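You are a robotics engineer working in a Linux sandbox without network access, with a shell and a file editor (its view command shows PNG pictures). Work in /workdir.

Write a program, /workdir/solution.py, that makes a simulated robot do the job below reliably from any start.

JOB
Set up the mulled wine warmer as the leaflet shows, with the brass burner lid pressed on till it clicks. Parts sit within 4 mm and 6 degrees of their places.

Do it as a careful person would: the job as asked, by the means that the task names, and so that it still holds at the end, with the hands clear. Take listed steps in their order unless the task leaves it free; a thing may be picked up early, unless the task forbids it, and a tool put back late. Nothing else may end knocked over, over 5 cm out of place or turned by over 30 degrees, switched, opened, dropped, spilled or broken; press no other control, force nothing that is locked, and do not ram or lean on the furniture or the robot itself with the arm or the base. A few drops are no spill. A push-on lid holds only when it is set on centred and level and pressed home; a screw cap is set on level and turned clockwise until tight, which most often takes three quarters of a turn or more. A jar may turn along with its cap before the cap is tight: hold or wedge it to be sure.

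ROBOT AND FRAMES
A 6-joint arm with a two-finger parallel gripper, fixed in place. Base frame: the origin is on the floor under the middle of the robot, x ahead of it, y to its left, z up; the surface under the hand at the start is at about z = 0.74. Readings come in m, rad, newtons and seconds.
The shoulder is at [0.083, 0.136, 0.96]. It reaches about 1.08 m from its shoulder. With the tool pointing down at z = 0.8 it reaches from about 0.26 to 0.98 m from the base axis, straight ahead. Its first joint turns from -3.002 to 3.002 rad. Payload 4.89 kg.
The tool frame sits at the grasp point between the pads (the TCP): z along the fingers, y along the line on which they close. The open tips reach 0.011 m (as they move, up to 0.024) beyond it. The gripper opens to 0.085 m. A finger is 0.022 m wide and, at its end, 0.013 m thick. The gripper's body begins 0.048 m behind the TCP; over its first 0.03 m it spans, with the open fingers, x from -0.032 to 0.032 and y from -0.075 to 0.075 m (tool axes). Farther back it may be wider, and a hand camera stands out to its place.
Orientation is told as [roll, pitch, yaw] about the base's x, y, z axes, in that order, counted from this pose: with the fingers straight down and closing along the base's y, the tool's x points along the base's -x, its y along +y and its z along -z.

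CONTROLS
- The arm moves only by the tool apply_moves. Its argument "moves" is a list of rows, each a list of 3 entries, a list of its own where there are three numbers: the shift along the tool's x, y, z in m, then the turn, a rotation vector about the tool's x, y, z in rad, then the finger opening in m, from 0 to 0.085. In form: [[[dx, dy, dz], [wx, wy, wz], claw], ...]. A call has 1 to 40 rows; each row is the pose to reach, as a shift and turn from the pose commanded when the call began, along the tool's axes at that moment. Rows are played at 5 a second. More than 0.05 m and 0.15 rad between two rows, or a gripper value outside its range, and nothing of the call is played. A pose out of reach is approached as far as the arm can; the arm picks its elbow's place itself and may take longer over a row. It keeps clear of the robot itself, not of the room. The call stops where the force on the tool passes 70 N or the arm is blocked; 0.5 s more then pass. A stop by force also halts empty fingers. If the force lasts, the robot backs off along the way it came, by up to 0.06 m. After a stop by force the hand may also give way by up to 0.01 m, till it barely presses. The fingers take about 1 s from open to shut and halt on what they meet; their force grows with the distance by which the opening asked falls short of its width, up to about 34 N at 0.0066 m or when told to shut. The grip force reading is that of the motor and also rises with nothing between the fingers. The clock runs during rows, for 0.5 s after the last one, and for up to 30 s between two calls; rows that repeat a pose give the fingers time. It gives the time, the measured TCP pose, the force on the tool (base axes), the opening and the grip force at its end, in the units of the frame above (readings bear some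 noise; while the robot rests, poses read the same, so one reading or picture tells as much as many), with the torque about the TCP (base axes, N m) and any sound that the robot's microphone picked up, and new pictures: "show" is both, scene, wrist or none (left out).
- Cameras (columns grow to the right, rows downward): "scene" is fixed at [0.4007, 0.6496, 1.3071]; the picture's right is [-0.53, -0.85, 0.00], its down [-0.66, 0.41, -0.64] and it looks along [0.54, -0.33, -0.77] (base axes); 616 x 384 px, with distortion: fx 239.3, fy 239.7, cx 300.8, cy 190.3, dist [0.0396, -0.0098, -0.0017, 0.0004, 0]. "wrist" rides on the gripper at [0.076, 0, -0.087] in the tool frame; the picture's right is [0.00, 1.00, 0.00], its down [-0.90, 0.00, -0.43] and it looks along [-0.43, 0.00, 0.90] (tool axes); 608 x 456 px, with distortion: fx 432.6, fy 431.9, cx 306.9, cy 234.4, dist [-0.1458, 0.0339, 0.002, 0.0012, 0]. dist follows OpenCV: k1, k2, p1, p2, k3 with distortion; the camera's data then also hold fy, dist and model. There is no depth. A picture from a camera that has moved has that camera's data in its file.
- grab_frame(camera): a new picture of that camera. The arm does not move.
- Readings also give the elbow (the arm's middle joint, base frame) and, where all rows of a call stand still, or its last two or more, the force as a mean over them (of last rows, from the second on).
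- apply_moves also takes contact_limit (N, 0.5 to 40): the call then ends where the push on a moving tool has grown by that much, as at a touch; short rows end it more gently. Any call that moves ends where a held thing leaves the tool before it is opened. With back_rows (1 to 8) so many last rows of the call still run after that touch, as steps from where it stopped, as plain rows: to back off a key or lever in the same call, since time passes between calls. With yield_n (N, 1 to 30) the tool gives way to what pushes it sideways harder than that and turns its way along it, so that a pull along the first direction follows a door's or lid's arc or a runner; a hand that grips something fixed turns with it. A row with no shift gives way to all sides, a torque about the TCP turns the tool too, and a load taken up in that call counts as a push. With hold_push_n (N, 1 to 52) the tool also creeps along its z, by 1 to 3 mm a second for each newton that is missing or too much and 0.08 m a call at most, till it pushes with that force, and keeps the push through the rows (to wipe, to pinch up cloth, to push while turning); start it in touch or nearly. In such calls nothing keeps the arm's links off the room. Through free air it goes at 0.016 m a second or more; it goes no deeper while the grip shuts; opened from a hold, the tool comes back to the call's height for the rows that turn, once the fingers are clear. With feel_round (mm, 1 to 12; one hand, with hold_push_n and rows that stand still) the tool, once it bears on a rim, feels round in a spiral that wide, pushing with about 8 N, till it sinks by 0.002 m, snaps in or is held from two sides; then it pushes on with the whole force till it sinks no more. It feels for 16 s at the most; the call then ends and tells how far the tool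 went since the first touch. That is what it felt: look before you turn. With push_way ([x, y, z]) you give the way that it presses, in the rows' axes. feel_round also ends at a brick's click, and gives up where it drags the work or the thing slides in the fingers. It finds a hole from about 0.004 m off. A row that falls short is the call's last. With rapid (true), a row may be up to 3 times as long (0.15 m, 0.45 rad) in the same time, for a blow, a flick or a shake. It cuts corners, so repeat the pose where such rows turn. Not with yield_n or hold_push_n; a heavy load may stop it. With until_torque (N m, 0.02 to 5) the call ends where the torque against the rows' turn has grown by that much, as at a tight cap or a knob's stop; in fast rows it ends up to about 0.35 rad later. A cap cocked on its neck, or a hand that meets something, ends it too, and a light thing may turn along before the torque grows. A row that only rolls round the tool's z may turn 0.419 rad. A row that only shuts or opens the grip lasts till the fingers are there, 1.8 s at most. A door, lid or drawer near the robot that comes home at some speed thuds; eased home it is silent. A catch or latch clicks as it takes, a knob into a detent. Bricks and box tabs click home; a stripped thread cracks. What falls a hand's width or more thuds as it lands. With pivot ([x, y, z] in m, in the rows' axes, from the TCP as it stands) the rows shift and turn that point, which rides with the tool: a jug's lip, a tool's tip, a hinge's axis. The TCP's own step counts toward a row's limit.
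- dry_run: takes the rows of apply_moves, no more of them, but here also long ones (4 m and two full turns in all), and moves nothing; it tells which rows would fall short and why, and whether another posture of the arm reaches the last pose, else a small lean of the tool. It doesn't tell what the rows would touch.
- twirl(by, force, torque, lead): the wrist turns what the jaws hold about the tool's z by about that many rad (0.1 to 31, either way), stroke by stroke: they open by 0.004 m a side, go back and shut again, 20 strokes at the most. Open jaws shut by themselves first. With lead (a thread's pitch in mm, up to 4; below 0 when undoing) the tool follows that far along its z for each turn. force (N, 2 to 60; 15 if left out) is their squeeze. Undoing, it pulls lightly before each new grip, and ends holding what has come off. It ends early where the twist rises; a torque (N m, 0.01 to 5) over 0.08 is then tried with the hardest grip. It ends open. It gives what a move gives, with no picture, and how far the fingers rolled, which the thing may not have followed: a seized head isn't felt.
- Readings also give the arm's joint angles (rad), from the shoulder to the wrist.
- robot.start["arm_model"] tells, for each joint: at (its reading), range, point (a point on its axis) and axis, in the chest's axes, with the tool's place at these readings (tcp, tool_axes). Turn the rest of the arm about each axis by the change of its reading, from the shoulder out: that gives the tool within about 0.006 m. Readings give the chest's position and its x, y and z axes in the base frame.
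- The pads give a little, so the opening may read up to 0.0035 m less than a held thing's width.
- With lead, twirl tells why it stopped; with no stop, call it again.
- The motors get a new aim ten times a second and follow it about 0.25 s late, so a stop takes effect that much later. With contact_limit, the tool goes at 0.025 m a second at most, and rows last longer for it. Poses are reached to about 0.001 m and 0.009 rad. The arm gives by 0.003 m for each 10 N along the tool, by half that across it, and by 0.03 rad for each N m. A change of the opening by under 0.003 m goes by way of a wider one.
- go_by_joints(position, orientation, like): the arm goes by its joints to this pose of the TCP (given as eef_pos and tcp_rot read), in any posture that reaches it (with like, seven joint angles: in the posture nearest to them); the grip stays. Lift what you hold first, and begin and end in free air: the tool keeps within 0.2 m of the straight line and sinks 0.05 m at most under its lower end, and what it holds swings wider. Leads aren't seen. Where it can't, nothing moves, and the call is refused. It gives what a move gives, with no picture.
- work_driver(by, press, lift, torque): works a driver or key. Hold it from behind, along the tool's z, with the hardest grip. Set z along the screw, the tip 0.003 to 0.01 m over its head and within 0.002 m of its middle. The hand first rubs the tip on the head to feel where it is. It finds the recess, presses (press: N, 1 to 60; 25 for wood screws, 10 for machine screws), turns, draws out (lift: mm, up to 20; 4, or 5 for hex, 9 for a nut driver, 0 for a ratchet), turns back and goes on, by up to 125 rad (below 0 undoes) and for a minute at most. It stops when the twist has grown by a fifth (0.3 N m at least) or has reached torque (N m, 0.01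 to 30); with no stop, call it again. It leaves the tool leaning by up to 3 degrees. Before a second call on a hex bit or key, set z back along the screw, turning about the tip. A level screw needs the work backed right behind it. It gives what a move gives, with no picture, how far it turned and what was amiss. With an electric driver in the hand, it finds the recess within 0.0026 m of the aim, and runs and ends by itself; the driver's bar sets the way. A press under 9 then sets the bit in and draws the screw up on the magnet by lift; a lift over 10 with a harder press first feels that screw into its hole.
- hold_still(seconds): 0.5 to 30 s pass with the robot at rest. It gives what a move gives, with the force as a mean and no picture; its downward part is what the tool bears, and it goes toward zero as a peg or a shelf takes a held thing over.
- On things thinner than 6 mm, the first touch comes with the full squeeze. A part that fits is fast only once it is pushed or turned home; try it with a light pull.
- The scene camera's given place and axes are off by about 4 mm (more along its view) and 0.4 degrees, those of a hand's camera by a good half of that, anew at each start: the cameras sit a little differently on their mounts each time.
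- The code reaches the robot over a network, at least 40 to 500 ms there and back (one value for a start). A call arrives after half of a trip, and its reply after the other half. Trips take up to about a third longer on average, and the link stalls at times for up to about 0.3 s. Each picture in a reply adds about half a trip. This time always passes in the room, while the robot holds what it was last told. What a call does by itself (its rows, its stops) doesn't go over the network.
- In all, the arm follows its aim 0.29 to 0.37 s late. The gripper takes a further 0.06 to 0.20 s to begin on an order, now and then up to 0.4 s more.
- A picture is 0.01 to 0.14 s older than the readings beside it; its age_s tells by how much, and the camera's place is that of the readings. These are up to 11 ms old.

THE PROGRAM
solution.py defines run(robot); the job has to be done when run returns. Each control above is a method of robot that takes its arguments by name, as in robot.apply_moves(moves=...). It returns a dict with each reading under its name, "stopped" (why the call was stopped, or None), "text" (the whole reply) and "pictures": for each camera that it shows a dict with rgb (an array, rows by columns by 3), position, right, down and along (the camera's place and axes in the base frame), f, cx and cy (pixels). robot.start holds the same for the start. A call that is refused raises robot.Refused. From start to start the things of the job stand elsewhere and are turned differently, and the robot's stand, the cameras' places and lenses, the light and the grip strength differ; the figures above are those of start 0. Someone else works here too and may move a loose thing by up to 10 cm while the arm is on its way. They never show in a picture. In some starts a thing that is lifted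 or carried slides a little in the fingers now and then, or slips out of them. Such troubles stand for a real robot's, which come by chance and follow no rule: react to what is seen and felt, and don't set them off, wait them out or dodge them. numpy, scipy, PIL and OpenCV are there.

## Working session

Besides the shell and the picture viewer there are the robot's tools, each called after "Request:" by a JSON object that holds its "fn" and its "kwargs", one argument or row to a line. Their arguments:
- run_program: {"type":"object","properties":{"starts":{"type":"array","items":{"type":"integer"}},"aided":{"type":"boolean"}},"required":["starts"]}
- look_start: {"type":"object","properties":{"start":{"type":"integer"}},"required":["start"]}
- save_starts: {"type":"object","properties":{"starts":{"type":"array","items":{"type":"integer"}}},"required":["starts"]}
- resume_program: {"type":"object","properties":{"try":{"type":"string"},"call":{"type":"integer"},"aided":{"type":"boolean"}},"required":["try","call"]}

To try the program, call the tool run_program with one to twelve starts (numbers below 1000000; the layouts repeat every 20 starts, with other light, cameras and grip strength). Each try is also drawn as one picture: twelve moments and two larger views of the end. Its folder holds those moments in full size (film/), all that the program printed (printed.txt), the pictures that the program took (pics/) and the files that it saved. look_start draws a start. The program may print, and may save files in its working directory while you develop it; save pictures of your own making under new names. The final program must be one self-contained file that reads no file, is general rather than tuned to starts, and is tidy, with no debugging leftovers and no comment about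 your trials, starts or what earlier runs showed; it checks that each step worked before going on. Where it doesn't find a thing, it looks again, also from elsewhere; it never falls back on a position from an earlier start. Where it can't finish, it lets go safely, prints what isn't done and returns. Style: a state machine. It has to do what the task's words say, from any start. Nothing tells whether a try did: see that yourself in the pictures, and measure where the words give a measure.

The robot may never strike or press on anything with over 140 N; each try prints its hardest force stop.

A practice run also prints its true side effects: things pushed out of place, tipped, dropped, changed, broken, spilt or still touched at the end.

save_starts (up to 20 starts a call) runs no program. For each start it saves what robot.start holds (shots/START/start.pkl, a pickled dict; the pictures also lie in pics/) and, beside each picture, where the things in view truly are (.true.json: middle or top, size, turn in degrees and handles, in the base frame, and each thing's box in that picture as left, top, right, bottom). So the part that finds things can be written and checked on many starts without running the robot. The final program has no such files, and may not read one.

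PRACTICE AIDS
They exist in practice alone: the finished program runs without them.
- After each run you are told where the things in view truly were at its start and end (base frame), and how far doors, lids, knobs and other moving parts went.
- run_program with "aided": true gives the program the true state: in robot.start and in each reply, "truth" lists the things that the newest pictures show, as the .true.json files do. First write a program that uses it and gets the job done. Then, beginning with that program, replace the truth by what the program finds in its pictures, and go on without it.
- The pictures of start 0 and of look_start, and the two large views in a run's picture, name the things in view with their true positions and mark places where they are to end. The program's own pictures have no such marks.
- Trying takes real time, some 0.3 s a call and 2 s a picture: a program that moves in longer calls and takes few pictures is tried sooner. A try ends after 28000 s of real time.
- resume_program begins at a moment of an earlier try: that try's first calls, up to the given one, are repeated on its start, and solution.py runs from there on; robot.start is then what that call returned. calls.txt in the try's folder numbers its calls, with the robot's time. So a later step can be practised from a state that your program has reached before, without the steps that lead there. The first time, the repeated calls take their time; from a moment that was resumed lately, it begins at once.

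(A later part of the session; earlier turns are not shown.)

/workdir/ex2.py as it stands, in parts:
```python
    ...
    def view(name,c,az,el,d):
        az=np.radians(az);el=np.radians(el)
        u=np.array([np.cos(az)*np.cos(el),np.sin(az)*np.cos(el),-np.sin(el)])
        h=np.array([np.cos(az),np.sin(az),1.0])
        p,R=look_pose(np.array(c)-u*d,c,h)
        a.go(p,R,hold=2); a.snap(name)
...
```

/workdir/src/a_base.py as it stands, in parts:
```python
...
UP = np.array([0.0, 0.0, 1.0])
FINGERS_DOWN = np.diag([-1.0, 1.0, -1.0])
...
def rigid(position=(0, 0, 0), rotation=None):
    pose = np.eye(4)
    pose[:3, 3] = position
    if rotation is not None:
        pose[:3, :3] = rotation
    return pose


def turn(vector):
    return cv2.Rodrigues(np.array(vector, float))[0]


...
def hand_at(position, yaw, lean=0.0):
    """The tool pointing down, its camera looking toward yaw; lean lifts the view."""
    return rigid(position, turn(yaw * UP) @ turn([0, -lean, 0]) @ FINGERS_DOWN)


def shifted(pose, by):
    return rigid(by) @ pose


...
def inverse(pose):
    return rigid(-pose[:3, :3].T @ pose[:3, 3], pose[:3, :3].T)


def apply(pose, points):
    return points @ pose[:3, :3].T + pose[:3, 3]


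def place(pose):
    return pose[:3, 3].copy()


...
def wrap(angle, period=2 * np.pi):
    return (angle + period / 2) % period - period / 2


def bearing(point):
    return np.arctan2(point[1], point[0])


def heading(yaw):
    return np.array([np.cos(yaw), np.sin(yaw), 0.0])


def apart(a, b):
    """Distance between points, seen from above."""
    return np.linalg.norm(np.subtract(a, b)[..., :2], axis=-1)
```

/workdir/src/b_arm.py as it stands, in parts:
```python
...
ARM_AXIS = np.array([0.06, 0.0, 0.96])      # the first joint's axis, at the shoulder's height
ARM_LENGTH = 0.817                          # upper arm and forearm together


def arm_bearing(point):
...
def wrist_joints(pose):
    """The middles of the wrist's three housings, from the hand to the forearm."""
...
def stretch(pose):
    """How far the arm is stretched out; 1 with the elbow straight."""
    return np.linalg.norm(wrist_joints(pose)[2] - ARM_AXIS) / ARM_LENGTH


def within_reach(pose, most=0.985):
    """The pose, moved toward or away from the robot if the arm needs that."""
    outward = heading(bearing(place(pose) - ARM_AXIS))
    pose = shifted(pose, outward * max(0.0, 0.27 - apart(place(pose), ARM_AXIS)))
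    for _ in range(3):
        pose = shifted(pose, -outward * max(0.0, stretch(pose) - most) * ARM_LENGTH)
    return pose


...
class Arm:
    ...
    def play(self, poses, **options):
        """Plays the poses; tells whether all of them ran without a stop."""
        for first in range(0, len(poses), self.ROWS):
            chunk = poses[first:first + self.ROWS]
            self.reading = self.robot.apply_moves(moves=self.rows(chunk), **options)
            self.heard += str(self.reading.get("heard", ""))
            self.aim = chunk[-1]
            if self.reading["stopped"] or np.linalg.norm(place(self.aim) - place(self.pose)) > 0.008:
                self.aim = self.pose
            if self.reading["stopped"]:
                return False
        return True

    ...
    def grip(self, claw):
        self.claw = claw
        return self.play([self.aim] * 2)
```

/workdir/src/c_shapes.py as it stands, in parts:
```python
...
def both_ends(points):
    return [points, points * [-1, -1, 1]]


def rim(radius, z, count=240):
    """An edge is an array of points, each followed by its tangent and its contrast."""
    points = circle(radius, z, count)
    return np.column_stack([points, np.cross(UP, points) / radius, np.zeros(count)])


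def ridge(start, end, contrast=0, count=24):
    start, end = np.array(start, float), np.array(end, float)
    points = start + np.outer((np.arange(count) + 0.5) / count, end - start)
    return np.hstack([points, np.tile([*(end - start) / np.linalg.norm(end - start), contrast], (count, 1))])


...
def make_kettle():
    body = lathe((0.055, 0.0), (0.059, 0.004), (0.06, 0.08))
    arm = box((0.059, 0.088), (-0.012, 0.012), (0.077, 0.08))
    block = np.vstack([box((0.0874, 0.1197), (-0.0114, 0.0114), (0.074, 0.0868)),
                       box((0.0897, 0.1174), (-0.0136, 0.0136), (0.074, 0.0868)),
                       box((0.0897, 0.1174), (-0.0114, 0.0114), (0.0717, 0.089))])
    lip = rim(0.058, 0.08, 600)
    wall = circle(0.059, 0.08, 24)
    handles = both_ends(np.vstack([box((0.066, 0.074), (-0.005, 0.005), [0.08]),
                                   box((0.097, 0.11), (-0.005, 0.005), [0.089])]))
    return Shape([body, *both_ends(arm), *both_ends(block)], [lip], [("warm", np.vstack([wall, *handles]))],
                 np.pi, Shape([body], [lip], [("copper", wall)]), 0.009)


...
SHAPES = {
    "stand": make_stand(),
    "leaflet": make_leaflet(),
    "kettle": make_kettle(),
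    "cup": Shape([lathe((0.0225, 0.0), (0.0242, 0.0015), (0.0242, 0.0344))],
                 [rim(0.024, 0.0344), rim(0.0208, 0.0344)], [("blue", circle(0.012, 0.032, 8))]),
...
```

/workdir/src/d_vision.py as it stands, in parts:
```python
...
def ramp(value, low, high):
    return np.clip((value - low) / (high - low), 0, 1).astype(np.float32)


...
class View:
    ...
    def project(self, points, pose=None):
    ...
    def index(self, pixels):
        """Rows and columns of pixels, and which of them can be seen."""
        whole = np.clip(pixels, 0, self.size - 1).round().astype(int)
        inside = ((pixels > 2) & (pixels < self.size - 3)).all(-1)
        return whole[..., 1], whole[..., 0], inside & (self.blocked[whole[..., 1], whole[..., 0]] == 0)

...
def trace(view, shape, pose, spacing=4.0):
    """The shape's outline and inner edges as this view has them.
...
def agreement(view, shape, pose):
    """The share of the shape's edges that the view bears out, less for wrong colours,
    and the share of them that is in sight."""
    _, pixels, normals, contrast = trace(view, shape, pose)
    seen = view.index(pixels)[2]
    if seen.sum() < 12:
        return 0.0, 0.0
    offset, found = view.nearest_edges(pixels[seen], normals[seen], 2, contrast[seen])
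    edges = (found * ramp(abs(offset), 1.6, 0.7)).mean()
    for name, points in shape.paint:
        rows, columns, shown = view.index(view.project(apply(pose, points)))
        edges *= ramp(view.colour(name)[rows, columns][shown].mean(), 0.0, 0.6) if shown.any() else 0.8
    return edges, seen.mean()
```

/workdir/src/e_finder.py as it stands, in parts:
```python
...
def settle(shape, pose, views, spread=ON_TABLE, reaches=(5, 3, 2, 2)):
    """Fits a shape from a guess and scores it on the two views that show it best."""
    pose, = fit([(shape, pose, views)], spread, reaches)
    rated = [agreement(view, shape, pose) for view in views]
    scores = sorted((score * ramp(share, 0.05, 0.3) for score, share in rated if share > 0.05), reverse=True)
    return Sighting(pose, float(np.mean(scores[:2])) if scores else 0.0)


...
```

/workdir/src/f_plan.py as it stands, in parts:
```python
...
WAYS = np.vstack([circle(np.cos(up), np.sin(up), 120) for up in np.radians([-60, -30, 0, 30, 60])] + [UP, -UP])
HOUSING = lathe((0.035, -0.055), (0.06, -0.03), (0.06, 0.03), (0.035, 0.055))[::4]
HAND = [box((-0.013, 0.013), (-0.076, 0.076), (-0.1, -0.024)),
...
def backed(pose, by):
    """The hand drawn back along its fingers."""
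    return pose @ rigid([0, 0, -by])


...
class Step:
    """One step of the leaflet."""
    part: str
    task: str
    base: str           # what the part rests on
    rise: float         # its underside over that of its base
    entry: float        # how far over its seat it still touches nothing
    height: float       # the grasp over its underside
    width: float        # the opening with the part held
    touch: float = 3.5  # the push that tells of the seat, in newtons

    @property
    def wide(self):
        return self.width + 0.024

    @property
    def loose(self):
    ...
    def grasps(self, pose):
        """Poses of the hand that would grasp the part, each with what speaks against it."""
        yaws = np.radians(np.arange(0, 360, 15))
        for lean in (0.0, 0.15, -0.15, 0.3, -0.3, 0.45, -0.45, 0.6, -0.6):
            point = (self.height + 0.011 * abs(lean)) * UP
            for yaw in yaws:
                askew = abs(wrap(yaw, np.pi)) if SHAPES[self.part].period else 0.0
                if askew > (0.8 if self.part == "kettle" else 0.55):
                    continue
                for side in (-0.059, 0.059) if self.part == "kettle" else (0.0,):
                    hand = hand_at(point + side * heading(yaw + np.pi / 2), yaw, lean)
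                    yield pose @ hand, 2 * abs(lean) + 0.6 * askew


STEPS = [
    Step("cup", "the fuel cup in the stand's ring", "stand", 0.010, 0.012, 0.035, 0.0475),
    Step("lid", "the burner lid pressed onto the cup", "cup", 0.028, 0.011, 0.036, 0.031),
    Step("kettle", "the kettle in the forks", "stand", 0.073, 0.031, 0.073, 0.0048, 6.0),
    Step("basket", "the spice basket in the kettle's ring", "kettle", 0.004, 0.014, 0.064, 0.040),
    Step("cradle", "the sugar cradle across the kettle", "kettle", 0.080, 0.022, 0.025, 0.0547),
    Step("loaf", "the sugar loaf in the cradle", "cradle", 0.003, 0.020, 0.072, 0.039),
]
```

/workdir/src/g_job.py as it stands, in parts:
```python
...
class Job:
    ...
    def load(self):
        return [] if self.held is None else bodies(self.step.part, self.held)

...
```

View /workdir/pics/v4.png

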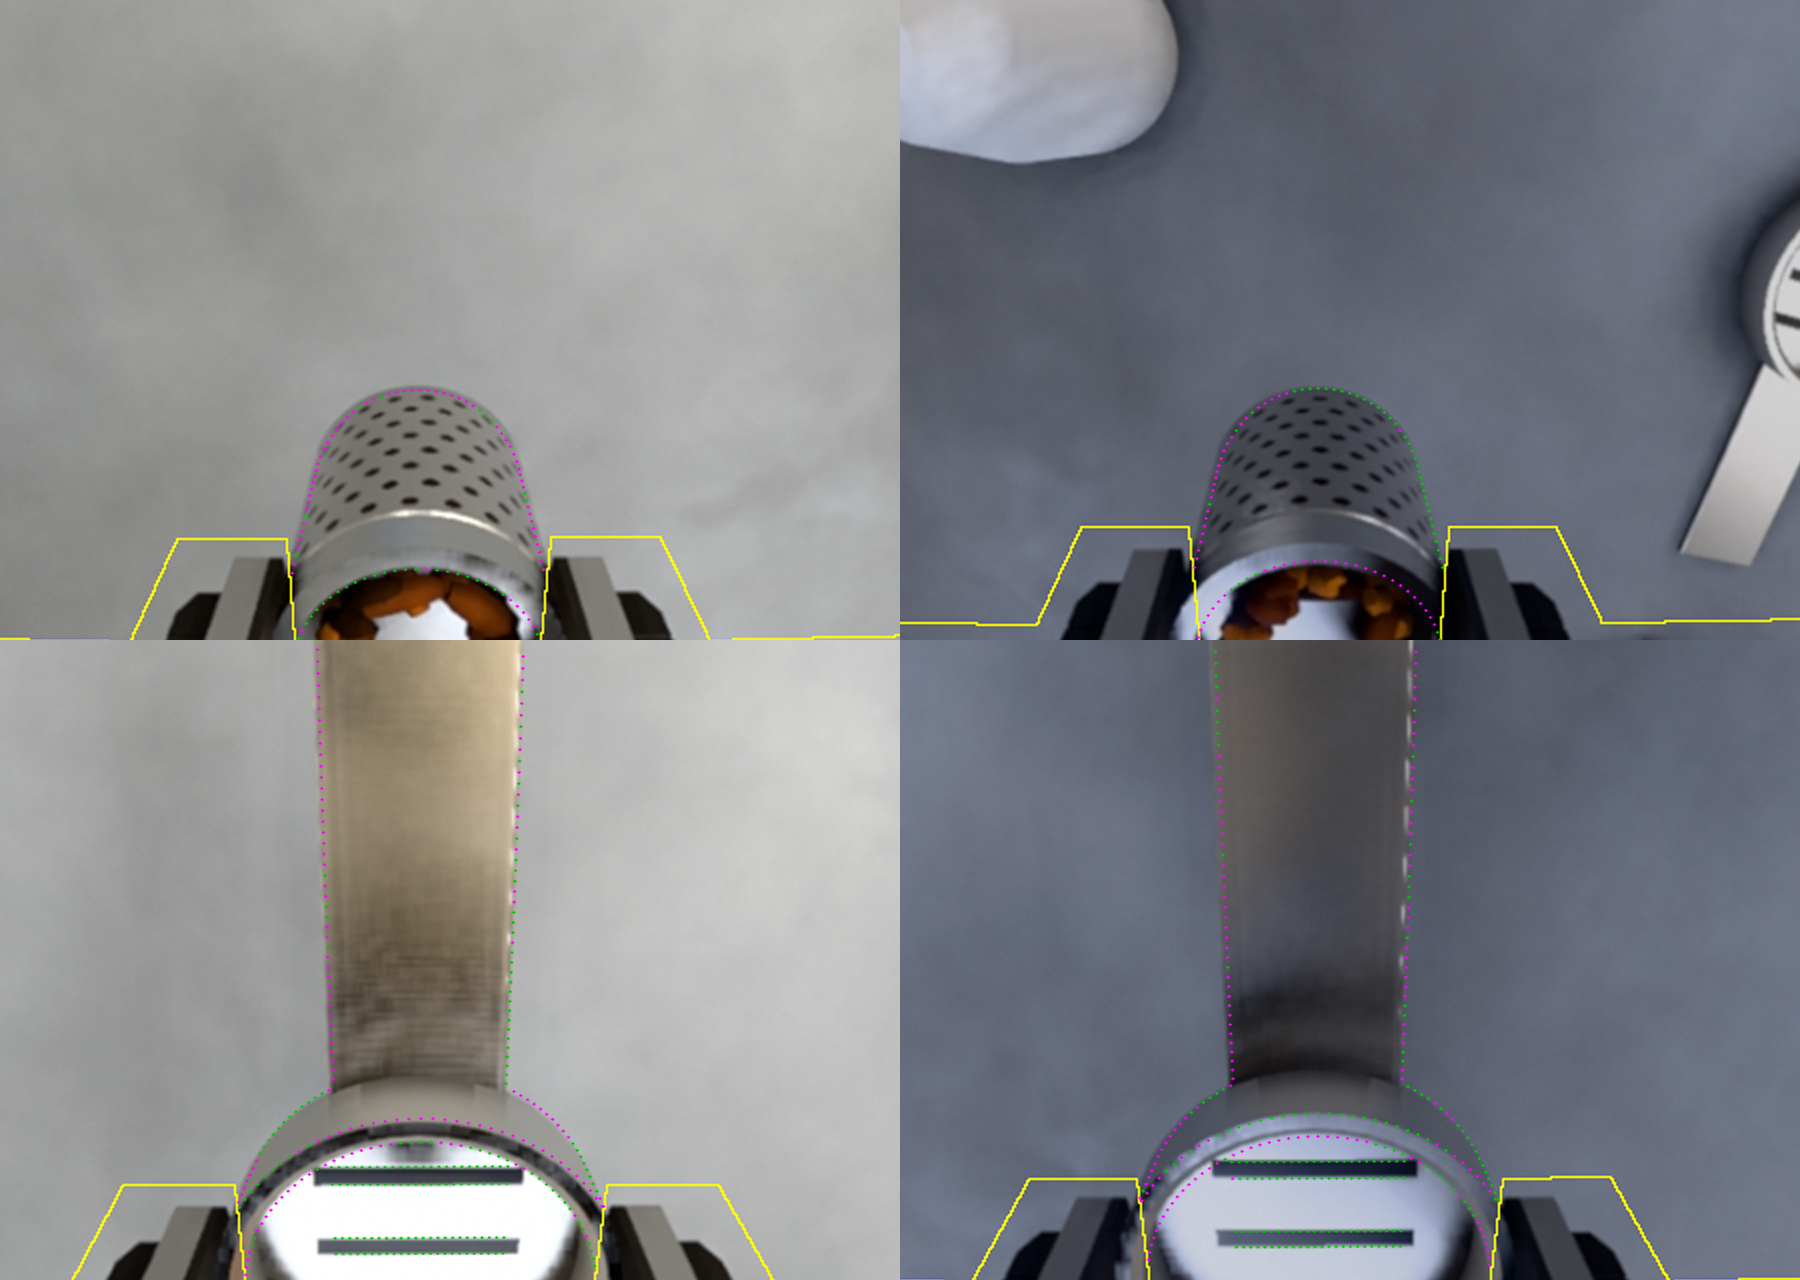

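```bash
cd /workdir && cat flip.py; python3 - <<'E'
import json,glob,pickle
for t in pickle.load(open('runs/011_start12/snap_005.pkl','rb'))['truth']: print({k:v for k,v in t.items() if k in('name','size','foot_top_z','handles')})
s=pickle.load(open('shots/25/start.pkl','rb')); print({k:v for k,v in s.items() if k not in('pictures','text','truth')})
E
sed -n 1,12p runs/011_start0/calls.txt | cut -c1-200; sed -n 114,119p runs/011_start0/calls.txt | cut -c1-300; cat dev/t3.py dev/t6.py dev/f2.py
```

```text
import sys,cv2
from mont import mont
mont([cv2.imread(f)[::-1,::-1] for f in sys.argv[4:]],sys.argv[1],int(sys.argv[2]),float(sys.argv[3]))
{'name': 'iron warmer stand', 'size': [0.2, 0.12, 0.17], 'foot_top_z': [0.74, 0.91]}
{'name': 'fuel cup', 'size': [0.048, 0.048, 0.034], 'foot_top_z': [0.74, 0.774]}
{'name': 'copper kettle', 'size': [0.24, 0.12, 0.089], 'foot_top_z': [0.74, 0.829]}
{'name': 'spice basket', 'size': [0.04, 0.04, 0.058], 'foot_top_z': [0.74, 0.798]}
{'name': 'sugar cradle', 'size': [0.171, 0.055, 0.017], 'foot_top_z': [0.74, 0.757]}
{'name': 'sugar loaf', 'size': [0.046, 0.046, 0.102], 'foot_top_z': [0.74, 0.842]}
{'name': 'brass burner lid', 'size': [0.055, 0.055, 0.022], 'foot_top_z': [0.74, 0.762]}
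{'stopped': None, 'time': 0.0, 'eef_pos': [-0.1308, -0.3653, 1.1014], 'tcp_rot': [0.0, 0.0, 0.0], 'ft_force': [-0.1, 0.1, 0.0], 'ft_torque': [-0.02, 0.01, 0.0], 'opening': 0.0852, 'grip_force': 0.0, 'joint angles': [1.421, -1.578, 0.0, 1.412, -0.166, 1.571, 1.421], 'elbow': [-0.0116, -0.4171, 0.957], 'chest position': [0.0, 0.0, 0.9601], 'chest axes': [[1.0, -0.0002, 0.0], [0.0002, 1.0, 0.0], [0.0, 0.0, 1.0]], 'arm_model': {'at': [1.4207, -1.5783, 0.0, 1.41232, -0.16598, 1.57097, 1.42105], 'range': [[-2.96706, 2.96706], [-1.65806, 1.95477], [0.0, 0.0], [0.03491, 2.86234], [-1.15192, 4.76475], [-2.96706, 2.96706], [-3.05433, 3.05433]], 'point': [[0.06, 0.0, 0.0], [-0.0764, 0.0206, 0.0], [-0.0764, 0.0206, 0.0], [-0.0105, -0.4192, -0.0032], [-0.0202, -0.4832, 0.3834], [-0.1458, -0.4642, 0.3834], [-0.1308, -0.3653, 0.2834]], 'axis': [[0.0, 0.0, 1.0], [-0.9887, 0.1496, 0.0], [0.0, 0.0, 0.0], [-0.9887, 0.1496, 0.0], [0.9887, -0.1496, 0.0], [-0.1496, -0.9887, 0.0], [0.0001, -0.0001, -1.0]], 'slides': [False, False, False, False, False, False, False], 'tcp': [-0.1308, -0.3653, 0.1414], 'tool_axes': [[-1.0, 0.0004, -0.0001], [0.0004, 1.0, -0.0001], [0.0001, -0.0001, -1.0]]}}
1 0.1 s grab_frame
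2 5.2 s apply_moves
3 5.3 s grab_frame
4 7.8 s apply_moves
5 7.9 s grab_frame
6 10.4 s apply_moves
7 10.4 s grab_frame
8 12.9 s apply_moves
9 13.0 s grab_frame
10 15.4 s apply_moves
11 15.5 s grab_frame
12 33.0 s apply_moves
114 247.6 s grab_frame
115 249.0 s apply_moves
116 249.1 s grab_frame
117 250.2 s apply_moves
118 251.2 s apply_moves
119 252.1 s apply_moves
from ds import *
CAL=pickle.load(open('cal.pkl','rb'))
PAN=['pan%d'%k for k in range(5)]
for run in RUNS[int(sys.argv[1]):int(sys.argv[2])]:
    m,_,T=CAL[run];V=[snap(run,n,m) for n in PAN];S=place(T['stand']);line=run[-2:];t0=time.process_time()
    def rep(n,s):
        global t0
        if s is None: return f' {n[:3]}:NONE'
        e=apart(place(s.pose),place(T[n]))*1e3;a=np.degrees(wrap(yaw_of(s.pose)-yaw_of(T[n]),SHAPES[n].period)) if SHAPES[n].period else 0
        t=time.process_time()-t0;t0+=t
        return f" {n[:3]}:{s.score:.2f},{e:.0f}{'!!' if e>12 or abs(a)>5 else ''},{t:.0f}s"
    sc=snap(run,'scene')
    line+=rep('stand',best_of(sightings_in([sc],SHAPES['stand'],lambda p:apart(p,[0,0,0])<1.1),.7))
    known=[]
    for n in ['stand','kettle','cup','lid','basket','loaf','cradle','leaflet']:
        def ok(p):
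            r=apart(p,S)<.75
            for k in known: r&=apart(p,k)>.04
            return r
        s=best_of(sightings_in(V,SHAPES[n],ok,S if n=='leaflet' else None),.75)
        line+=rep(n,s)
        if s: known.append(place(s.pose))
    print(line,flush=True)
from ds import *
CAL=pickle.load(open('cal.pkl','rb'))
class R: start=pickle.load(open('/workdir/shots/0/start.pkl','rb'))
for run in RUNS:
    j=Job(R);j.poses=dict(CAL[run][2]);line=run[-2:];t0=time.process_time()
    for st in STEPS:
        n=st.part;h=j.choose_grasp();g=j.room(n).gap(h,st.wide);j.held=inverse(h)@j.poses[n];j.yaw=j.choose_turn();sh=j.seated_hand()
        g2=j.room(n,*j.built).gap(sh,st.width+.014)
        gp,route=j.room(n).route(backed(h,NEAR),shifted(sh,max(.09,.94-j.seat_pose()[2,3])*UP),st.width,j.load(),TABLE)
        line+=f" | {n[:3]} g{min(g,.099)*1e3:.0f} r{np.degrees(wrist_roll(h)):.0f}"+(f" L{np.pi-tilt_of(h):.2f}" if np.pi-tilt_of(h)>.01 else '')+(f" s{stretch(backed(h,NEAR)):.2f}" if stretch(h)>.93 else '')+f" /{min(g2,.099)*1e3:.0f} {min(gp,.099)*1e3:.0f}"
        j.poses[n]=sh@j.held;j.built.append(n);j.held=None
    print(line,f'{time.process_time()-t0:.0f}s')
from pfit import *
CAL=pickle.load(open('cal.pkl','rb'))
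G=dict(
 loaf=dict(r0=.022,r1=.023,z1=.002,r2=.0205,z2=.045,r3=.0137,z3=.086,r4=.004,z4=.102),
 kettle=dict(r0=.054,r1=.058,z1=.005,r2=.06,z2=.080,r3=.058,z3=.081,aw=.012,az0=.078,az1=.081,b0=.087,b1=.12,bw=.014,bz0=.073,bz1=.089,bv=.002),
 cradle=dict(r0=.0275,r1=.0275,z1=.017,r2=.0245,z2=.017,L=.085,w=.012,h=.003,sy=.012,sl=.015,sw=.0014,sz=.003),
 cup=dict(r0=.022,r1=.024,z1=.002,r2=.024,z2=.034,r3=.021,z3=.034),
 lid=dict(r0=.0275,r1=.0275,z1=.01,r2=.016,z2=.022,r3=.011,z3=.022),
 basket=dict(r0=.017,r1=.019,z1=.002,z2=.05,r2=.02,z3=.058,r3=.017))
def mk1(n,p):
    class D: pass
    q=D();q.__dict__.update(p)
    if n=='loaf': return Shape([lathe((q.r0,0),(q.r1,q.z1),(q.r2,q.z2),(q.r3,q.z3),(q.r4,q.z4))])
    if n=='kettle':
        body=lathe((q.r0,0),(q.r1,q.z1),(q.r2,q.z2));arm=box((.059,.088),(-q.aw,q.aw),(q.az0,q.az1));v=q.bv
        bl=np.vstack([box((q.b0,q.b1),(v-q.bw,q.bw-v),(q.bz0+v,q.bz1-v)),box((q.b0+v,q.b1-v),(-q.bw,q.bw),(q.bz0+v,q.bz1-v)),box((q.b0+v,q.b1-v),(v-q.bw,q.bw-v),(q.bz0,q.bz1))])
        return Shape([body,*both_ends(arm),*both_ends(bl)],[rim(q.r3,q.z3,72)])
    if n=='cradle':
        return Shape([lathe((q.r0,0),(q.r1,q.z1)),box((-q.L,q.L),(-q.w,q.w),(0,q.h))],[rim(q.r2,q.z2)]+[ridge((x+s*q.sw,-.013,q.sz),(x+s*q.sw,.013,q.sz),s) for x in (-q.sy,0,q.sy) for s in (-1,1)])
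    if n=='cup': return Shape([lathe((q.r0,0),(q.r1,q.z1),(q.r2,q.z2))],[rim(q.r3,q.z3)])
    if n=='lid': return Shape([lathe((q.r0,0),(q.r1,q.z1)),lathe((q.r2,.01),(q.r2,q.z2))],[rim(q.r3,q.z3)])
    if n=='basket': return Shape([lathe((q.r0,0),(q.r1,q.z1),(q.r1,q.z2)),lathe((q.r2,q.z2),(q.r2,q.z3))],[rim(q.r3,q.z3)])
T0=dict(loaf=(.713,.119,0),kettle=(.571,.544,140),cradle=(.69,-.226,-43),cup=(.633,-.074,0),lid=(.399,.03,0),basket=(.543,0,0))
for n in sys.argv[1:]:
    p=dict(G[n]);geo=list(p);sd={k:(.004 if k[0]=='z' and n=='loaf' else .001) for k in p};items=[]
    def add(run,names,key,T):
        m=CAL[run][0];p.update({f'{key}m{i}':m[i] for i in range(6)})
        p.update({key+'x':T[0,3],key+'y':T[1,3],key+'a':yaw_of(T)});sd.update({key+'x':.0004,key+'y':.0004,key+'a':.005})
        for s in names:
            try: v=snap(run,s,m)
            except FileNotFoundError: continue
            pf=lambda p,key=key:level([p[key+'x'],p[key+'y'],TABLE],p[key+'a'])
            if agreement(v,SHAPES[n],pf(p))[1]>.8: items.append((v,key+'m',n,pf))
    add('/workdir/runs/004_start0',[n+'_top',n+'_mid',n+'_low'],'a',level([*T0[n][:2],.74],np.radians(T0[n][2])))
    for r in RUNS[:12]: add(r,['cal0','cal1','kettle','cup','lid','basket','cradle','loaf'],r[-2:],CAL[r][2][n])
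    p,e=pfit(p,sd,lambda p:{n:mk1(n,p)},items,(4,3,2,2,2))
    print(n,' '.join(f"{k}={p[k]*1e3:.2f}({e[k]*1e3:.2f})" for k in geo))
    sh=mk1(n,p)
    mont([draw(v,[(sh,pf(p))],3 if n not in('kettle','cradle') else 2,10)[:400,:900] for v,_,_,pf in items[:12]],f'/tmp/{n}.png',6 if n not in('kettle','cradle') else 3)
```

```bash
cd /workdir && cp -r src src_v1 && python3 - <<'E'
import re
def sub(f,a,b,cnt=1):
    s=open(f).read(); assert a in s,(f,a); open(f,'w').write(s.replace(a,b,cnt))
# ---- arm
sub('src/b_arm.py','''def within_reach(pose, most=0.985):
    """The pose, moved toward or away from the robot if the arm needs that."""
    outward = heading(bearing(place(pose) - ARM_AXIS))
    pose = shifted(pose, outward * max(0.0, 0.27 - apart(place(pose), ARM_AXIS)))
    for _ in range(3):
        pose = shifted(pose, -outward * max(0.0, stretch(pose) - most) * ARM_LENGTH)
    return pose
''','''def cramp(pose):
    """How much too near to the robot the hand or the wrist is."""
    return max(0.0, 0.25 - min(apart(point, ARM_AXIS) for point in (place(pose), wrist_joints(pose)[0])))


def reachable(pose):
    return stretch(pose) < 0.985 and not cramp(pose)


def within_reach(pose):
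    """The pose, moved toward or away from the robot if the arm needs that."""
    outward = heading(bearing(place(pose) - ARM_AXIS))
    for _ in range(3):
        pose = shifted(pose, outward * (cramp(pose) - max(0.0, stretch(pose) - 0.985) * ARM_LENGTH))
    return pose
''')
sub('src/b_arm.py','''        """Plays the poses; tells whether all of them ran without a stop."""''','''        """Plays the poses; tells whether the tool got to the last one without a stop."""''')
sub('src/b_arm.py','''            if self.reading["stopped"] or np.linalg.norm(place(self.aim) - place(self.pose)) > 0.008:
                self.aim = self.pose
            if self.reading["stopped"]:
                return False
''','''            if self.reading["stopped"] or np.linalg.norm(place(self.aim) - place(self.pose)) > 0.015:
                self.aim = self.pose
                return False
''')
open('src/b_arm.py','a').write('''    def unfold(self):
        """Swings an arm that is bent over backward into its usual posture, in front of the robot."""
        joints, model = np.array(self.reading["joint angles"]), self.robot.start["arm_model"]
        chest = rigid(self.reading["chest position"], np.transpose(self.reading["chest axes"]))
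        if joints[1] > -0.8 and joints[5] > 0:
            return
        for like in np.linspace(joints, USUAL_POSTURE, 7)[1:]:
            pose = chest
            for point, axis, angle in zip(model["point"], model["axis"], like - model["at"]):
                pose = pose @ rigid(point, turn(angle * np.array(axis))) @ inverse(rigid(point))
            pose = pose @ rigid(model["tcp"], np.transpose(model["tool_axes"]))
            angles = Rotation.from_matrix(pose[:3, :3] @ FINGERS_DOWN).as_euler("xyz")
            self.reading = self.robot.go_by_joints(position=place(pose).tolist(), orientation=angles.tolist(),
                                                   like=like.tolist())
            self.aim = self.pose

''')
s=open('src/b_arm.py').read().replace("        return self.play([self.aim] * 2)\n\n    def unfold","        return self.play([self.aim] * 2)\n\n    def unfold");open('src/b_arm.py','w').write(s)
sub('src/b_arm.py','''ARM_LENGTH = 0.817                          # upper arm and forearm together
''','''ARM_LENGTH = 0.817                          # upper arm and forearm together
USUAL_POSTURE = [-0.3, -0.1, 0.0, 1.5, 1.4, np.pi / 2, 0.0]
''')
# ---- kettle edges
sub('src/c_shapes.py','''    lip = rim(0.058, 0.08, 600)
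''','''    lip = rim(0.058, 0.08, 600)
    sides = [ridge((end * 0.061, y, 0.08), (end * 0.083, y, 0.08), count=60) for end in (-1, 1) for y in (-0.012, 0.012)]
''')
sub('src/c_shapes.py','''*both_ends(block)], [lip], [("warm", np.vstack([wall, *handles]))],
                 np.pi, Shape''','''*both_ends(block)], [lip, rim(0.06, 0.08, 600), *sides],
                 [("warm", np.vstack([wall, *handles]))], np.pi, Shape''')
# ---- agreement
sub('src/d_vision.py','''    """The share of the shape's edges that the view bears out, less for wrong colours,
    and the share of them that is in sight."""''','''    """The share of the shape's edges that the view bears out, less for wrong colours,
    and from 0 to 1 whether enough of them are in sight."""''')
sub('src/d_vision.py','''    return edges, seen.mean()
''','''    return edges, max(ramp(seen.mean(), 0.05, 0.3), ramp(seen.sum(), 50, 150))


def offset_seen(view, shape, pose, other):
    """By how many pixels the edges in sight differ between two poses of a shape."""
    points, pixels, normals, _ = trace(view, shape, pose)
    misses = ((view.project(apply(other, points)) - pixels) * normals).sum(1)[view.index(pixels)[2]]
    return np.percentile(abs(misses), 85) if len(misses) else 0.0
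''')
sub('src/e_finder.py','''sorted((score * ramp(share, 0.05, 0.3) for score, share in rated if share > 0.05), reverse=True)''','''sorted((score * enough for score, enough in rated if enough), reverse=True)''')
# ---- plan
sub('src/f_plan.py','''        yaws = np.radians(np.arange(0, 360, 15))
        for lean in (0.0, 0.15, -0.15, 0.3, -0.3, 0.45, -0.45, 0.6, -0.6):
            point = (self.height + 0.011 * abs(lean)) * UP
            for yaw in yaws:
                askew = abs(wrap(yaw, np.pi)) if SHAPES[self.part].period else 0.0
                if askew > (0.8 if self.part == "kettle" else 0.55):
                    continue
                for side in (-0.059, 0.059) if self.part == "kettle" else (0.0,):
                    hand = hand_at(point + side * heading(yaw + np.pi / 2), yaw, lean)
                    yield pose @ hand, 2 * abs(lean) + 0.6 * askew
''','''        for lean in (0.0, 0.15, -0.15, 0.3, -0.3, 0.45, -0.45, 0.6, -0.6):
            for yaw in np.radians(np.arange(0, 360, 15)):
                for side, cost in self.pinches(wrap(yaw, np.pi)):
                    pinch = (self.height + 0.008 * abs(lean)) * UP + side * heading(yaw + np.pi / 2)
                    yield pose @ backed(hand_at(pinch, yaw, lean), PAD), cost + 2 * abs(lean)

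    def pinches(self, askew):
        """How far beside its middle the part may be pinched by a hand turned this much from its length.

        The kettle is pinched at its wall, best with a handle between the fingers and the camera.
        """
        if self.part == "kettle":
            return [(side, abs(askew + np.sign(side) * np.pi / 4)) for side in (-0.059, 0.059) if abs(askew) < 0.8]
        if self.part == "cradle":
            return [(0.0, 0.6 * abs(askew))] if abs(askew) < 0.55 else []
        return [(0.0, 0.0)]
''')
sub('src/f_plan.py','''    height: float       # the grasp over its underside
''','''    height: float       # the pinch over its underside
''')
sub('src/f_plan.py','''HOUSING = lathe''','''PAD = 0.011     # the pads pinch this far beyond the tool's origin
HOUSING = lathe''')
s=open('src/f_plan.py').read();i=s.index('STEPS = [')
open('src/f_plan.py','w').write(s[:i]+'''STEPS = [
    Step("cup", "the fuel cup in the stand's ring", "stand", 0.010, 0.011, 0.024, 0.0475),
    Step("lid", "the burner lid pressed onto the cup", "cup", 0.028, 0.011, 0.025, 0.031),
    Step("kettle", "the kettle in the forks", "stand", 0.073, 0.028, 0.063, 0.0048, 6.0),
    Step("basket", "the spice basket in the kettle's ring", "kettle", 0.004, 0.011, 0.053, 0.040),
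    Step("cradle", "the sugar cradle across the kettle", "kettle", 0.080, 0.022, 0.014, 0.0547),
    Step("loaf", "the sugar loaf in the cradle", "cradle", 0.003, 0.019, 0.061, 0.039),
]

''')
E
python3 - <<'E'
exec(open('/workdir/dev/ds.py').read())
st=STEPS[2]
for h,c in st.grasps(np.eye(4)):
    if c<0.01:
        k=inverse(h);print(place(k).round(3),[apply(k,np.array([e*.103,0,.085])).round(3) for e in(-1,1)])
E
```

```text
[-0.     0.059  0.074] [array([ 0.073,  0.132, -0.011]), array([-0.073, -0.014, -0.011])]
[ 0.    -0.059  0.074] [array([-0.073,  0.014, -0.011]), array([ 0.073, -0.132, -0.011])]
[0.    0.059 0.074] [array([-0.073, -0.014, -0.011]), array([ 0.073,  0.132, -0.011])]
[-0.    -0.059  0.074] [array([ 0.073, -0.132, -0.011]), array([-0.073,  0.014, -0.011])]
```

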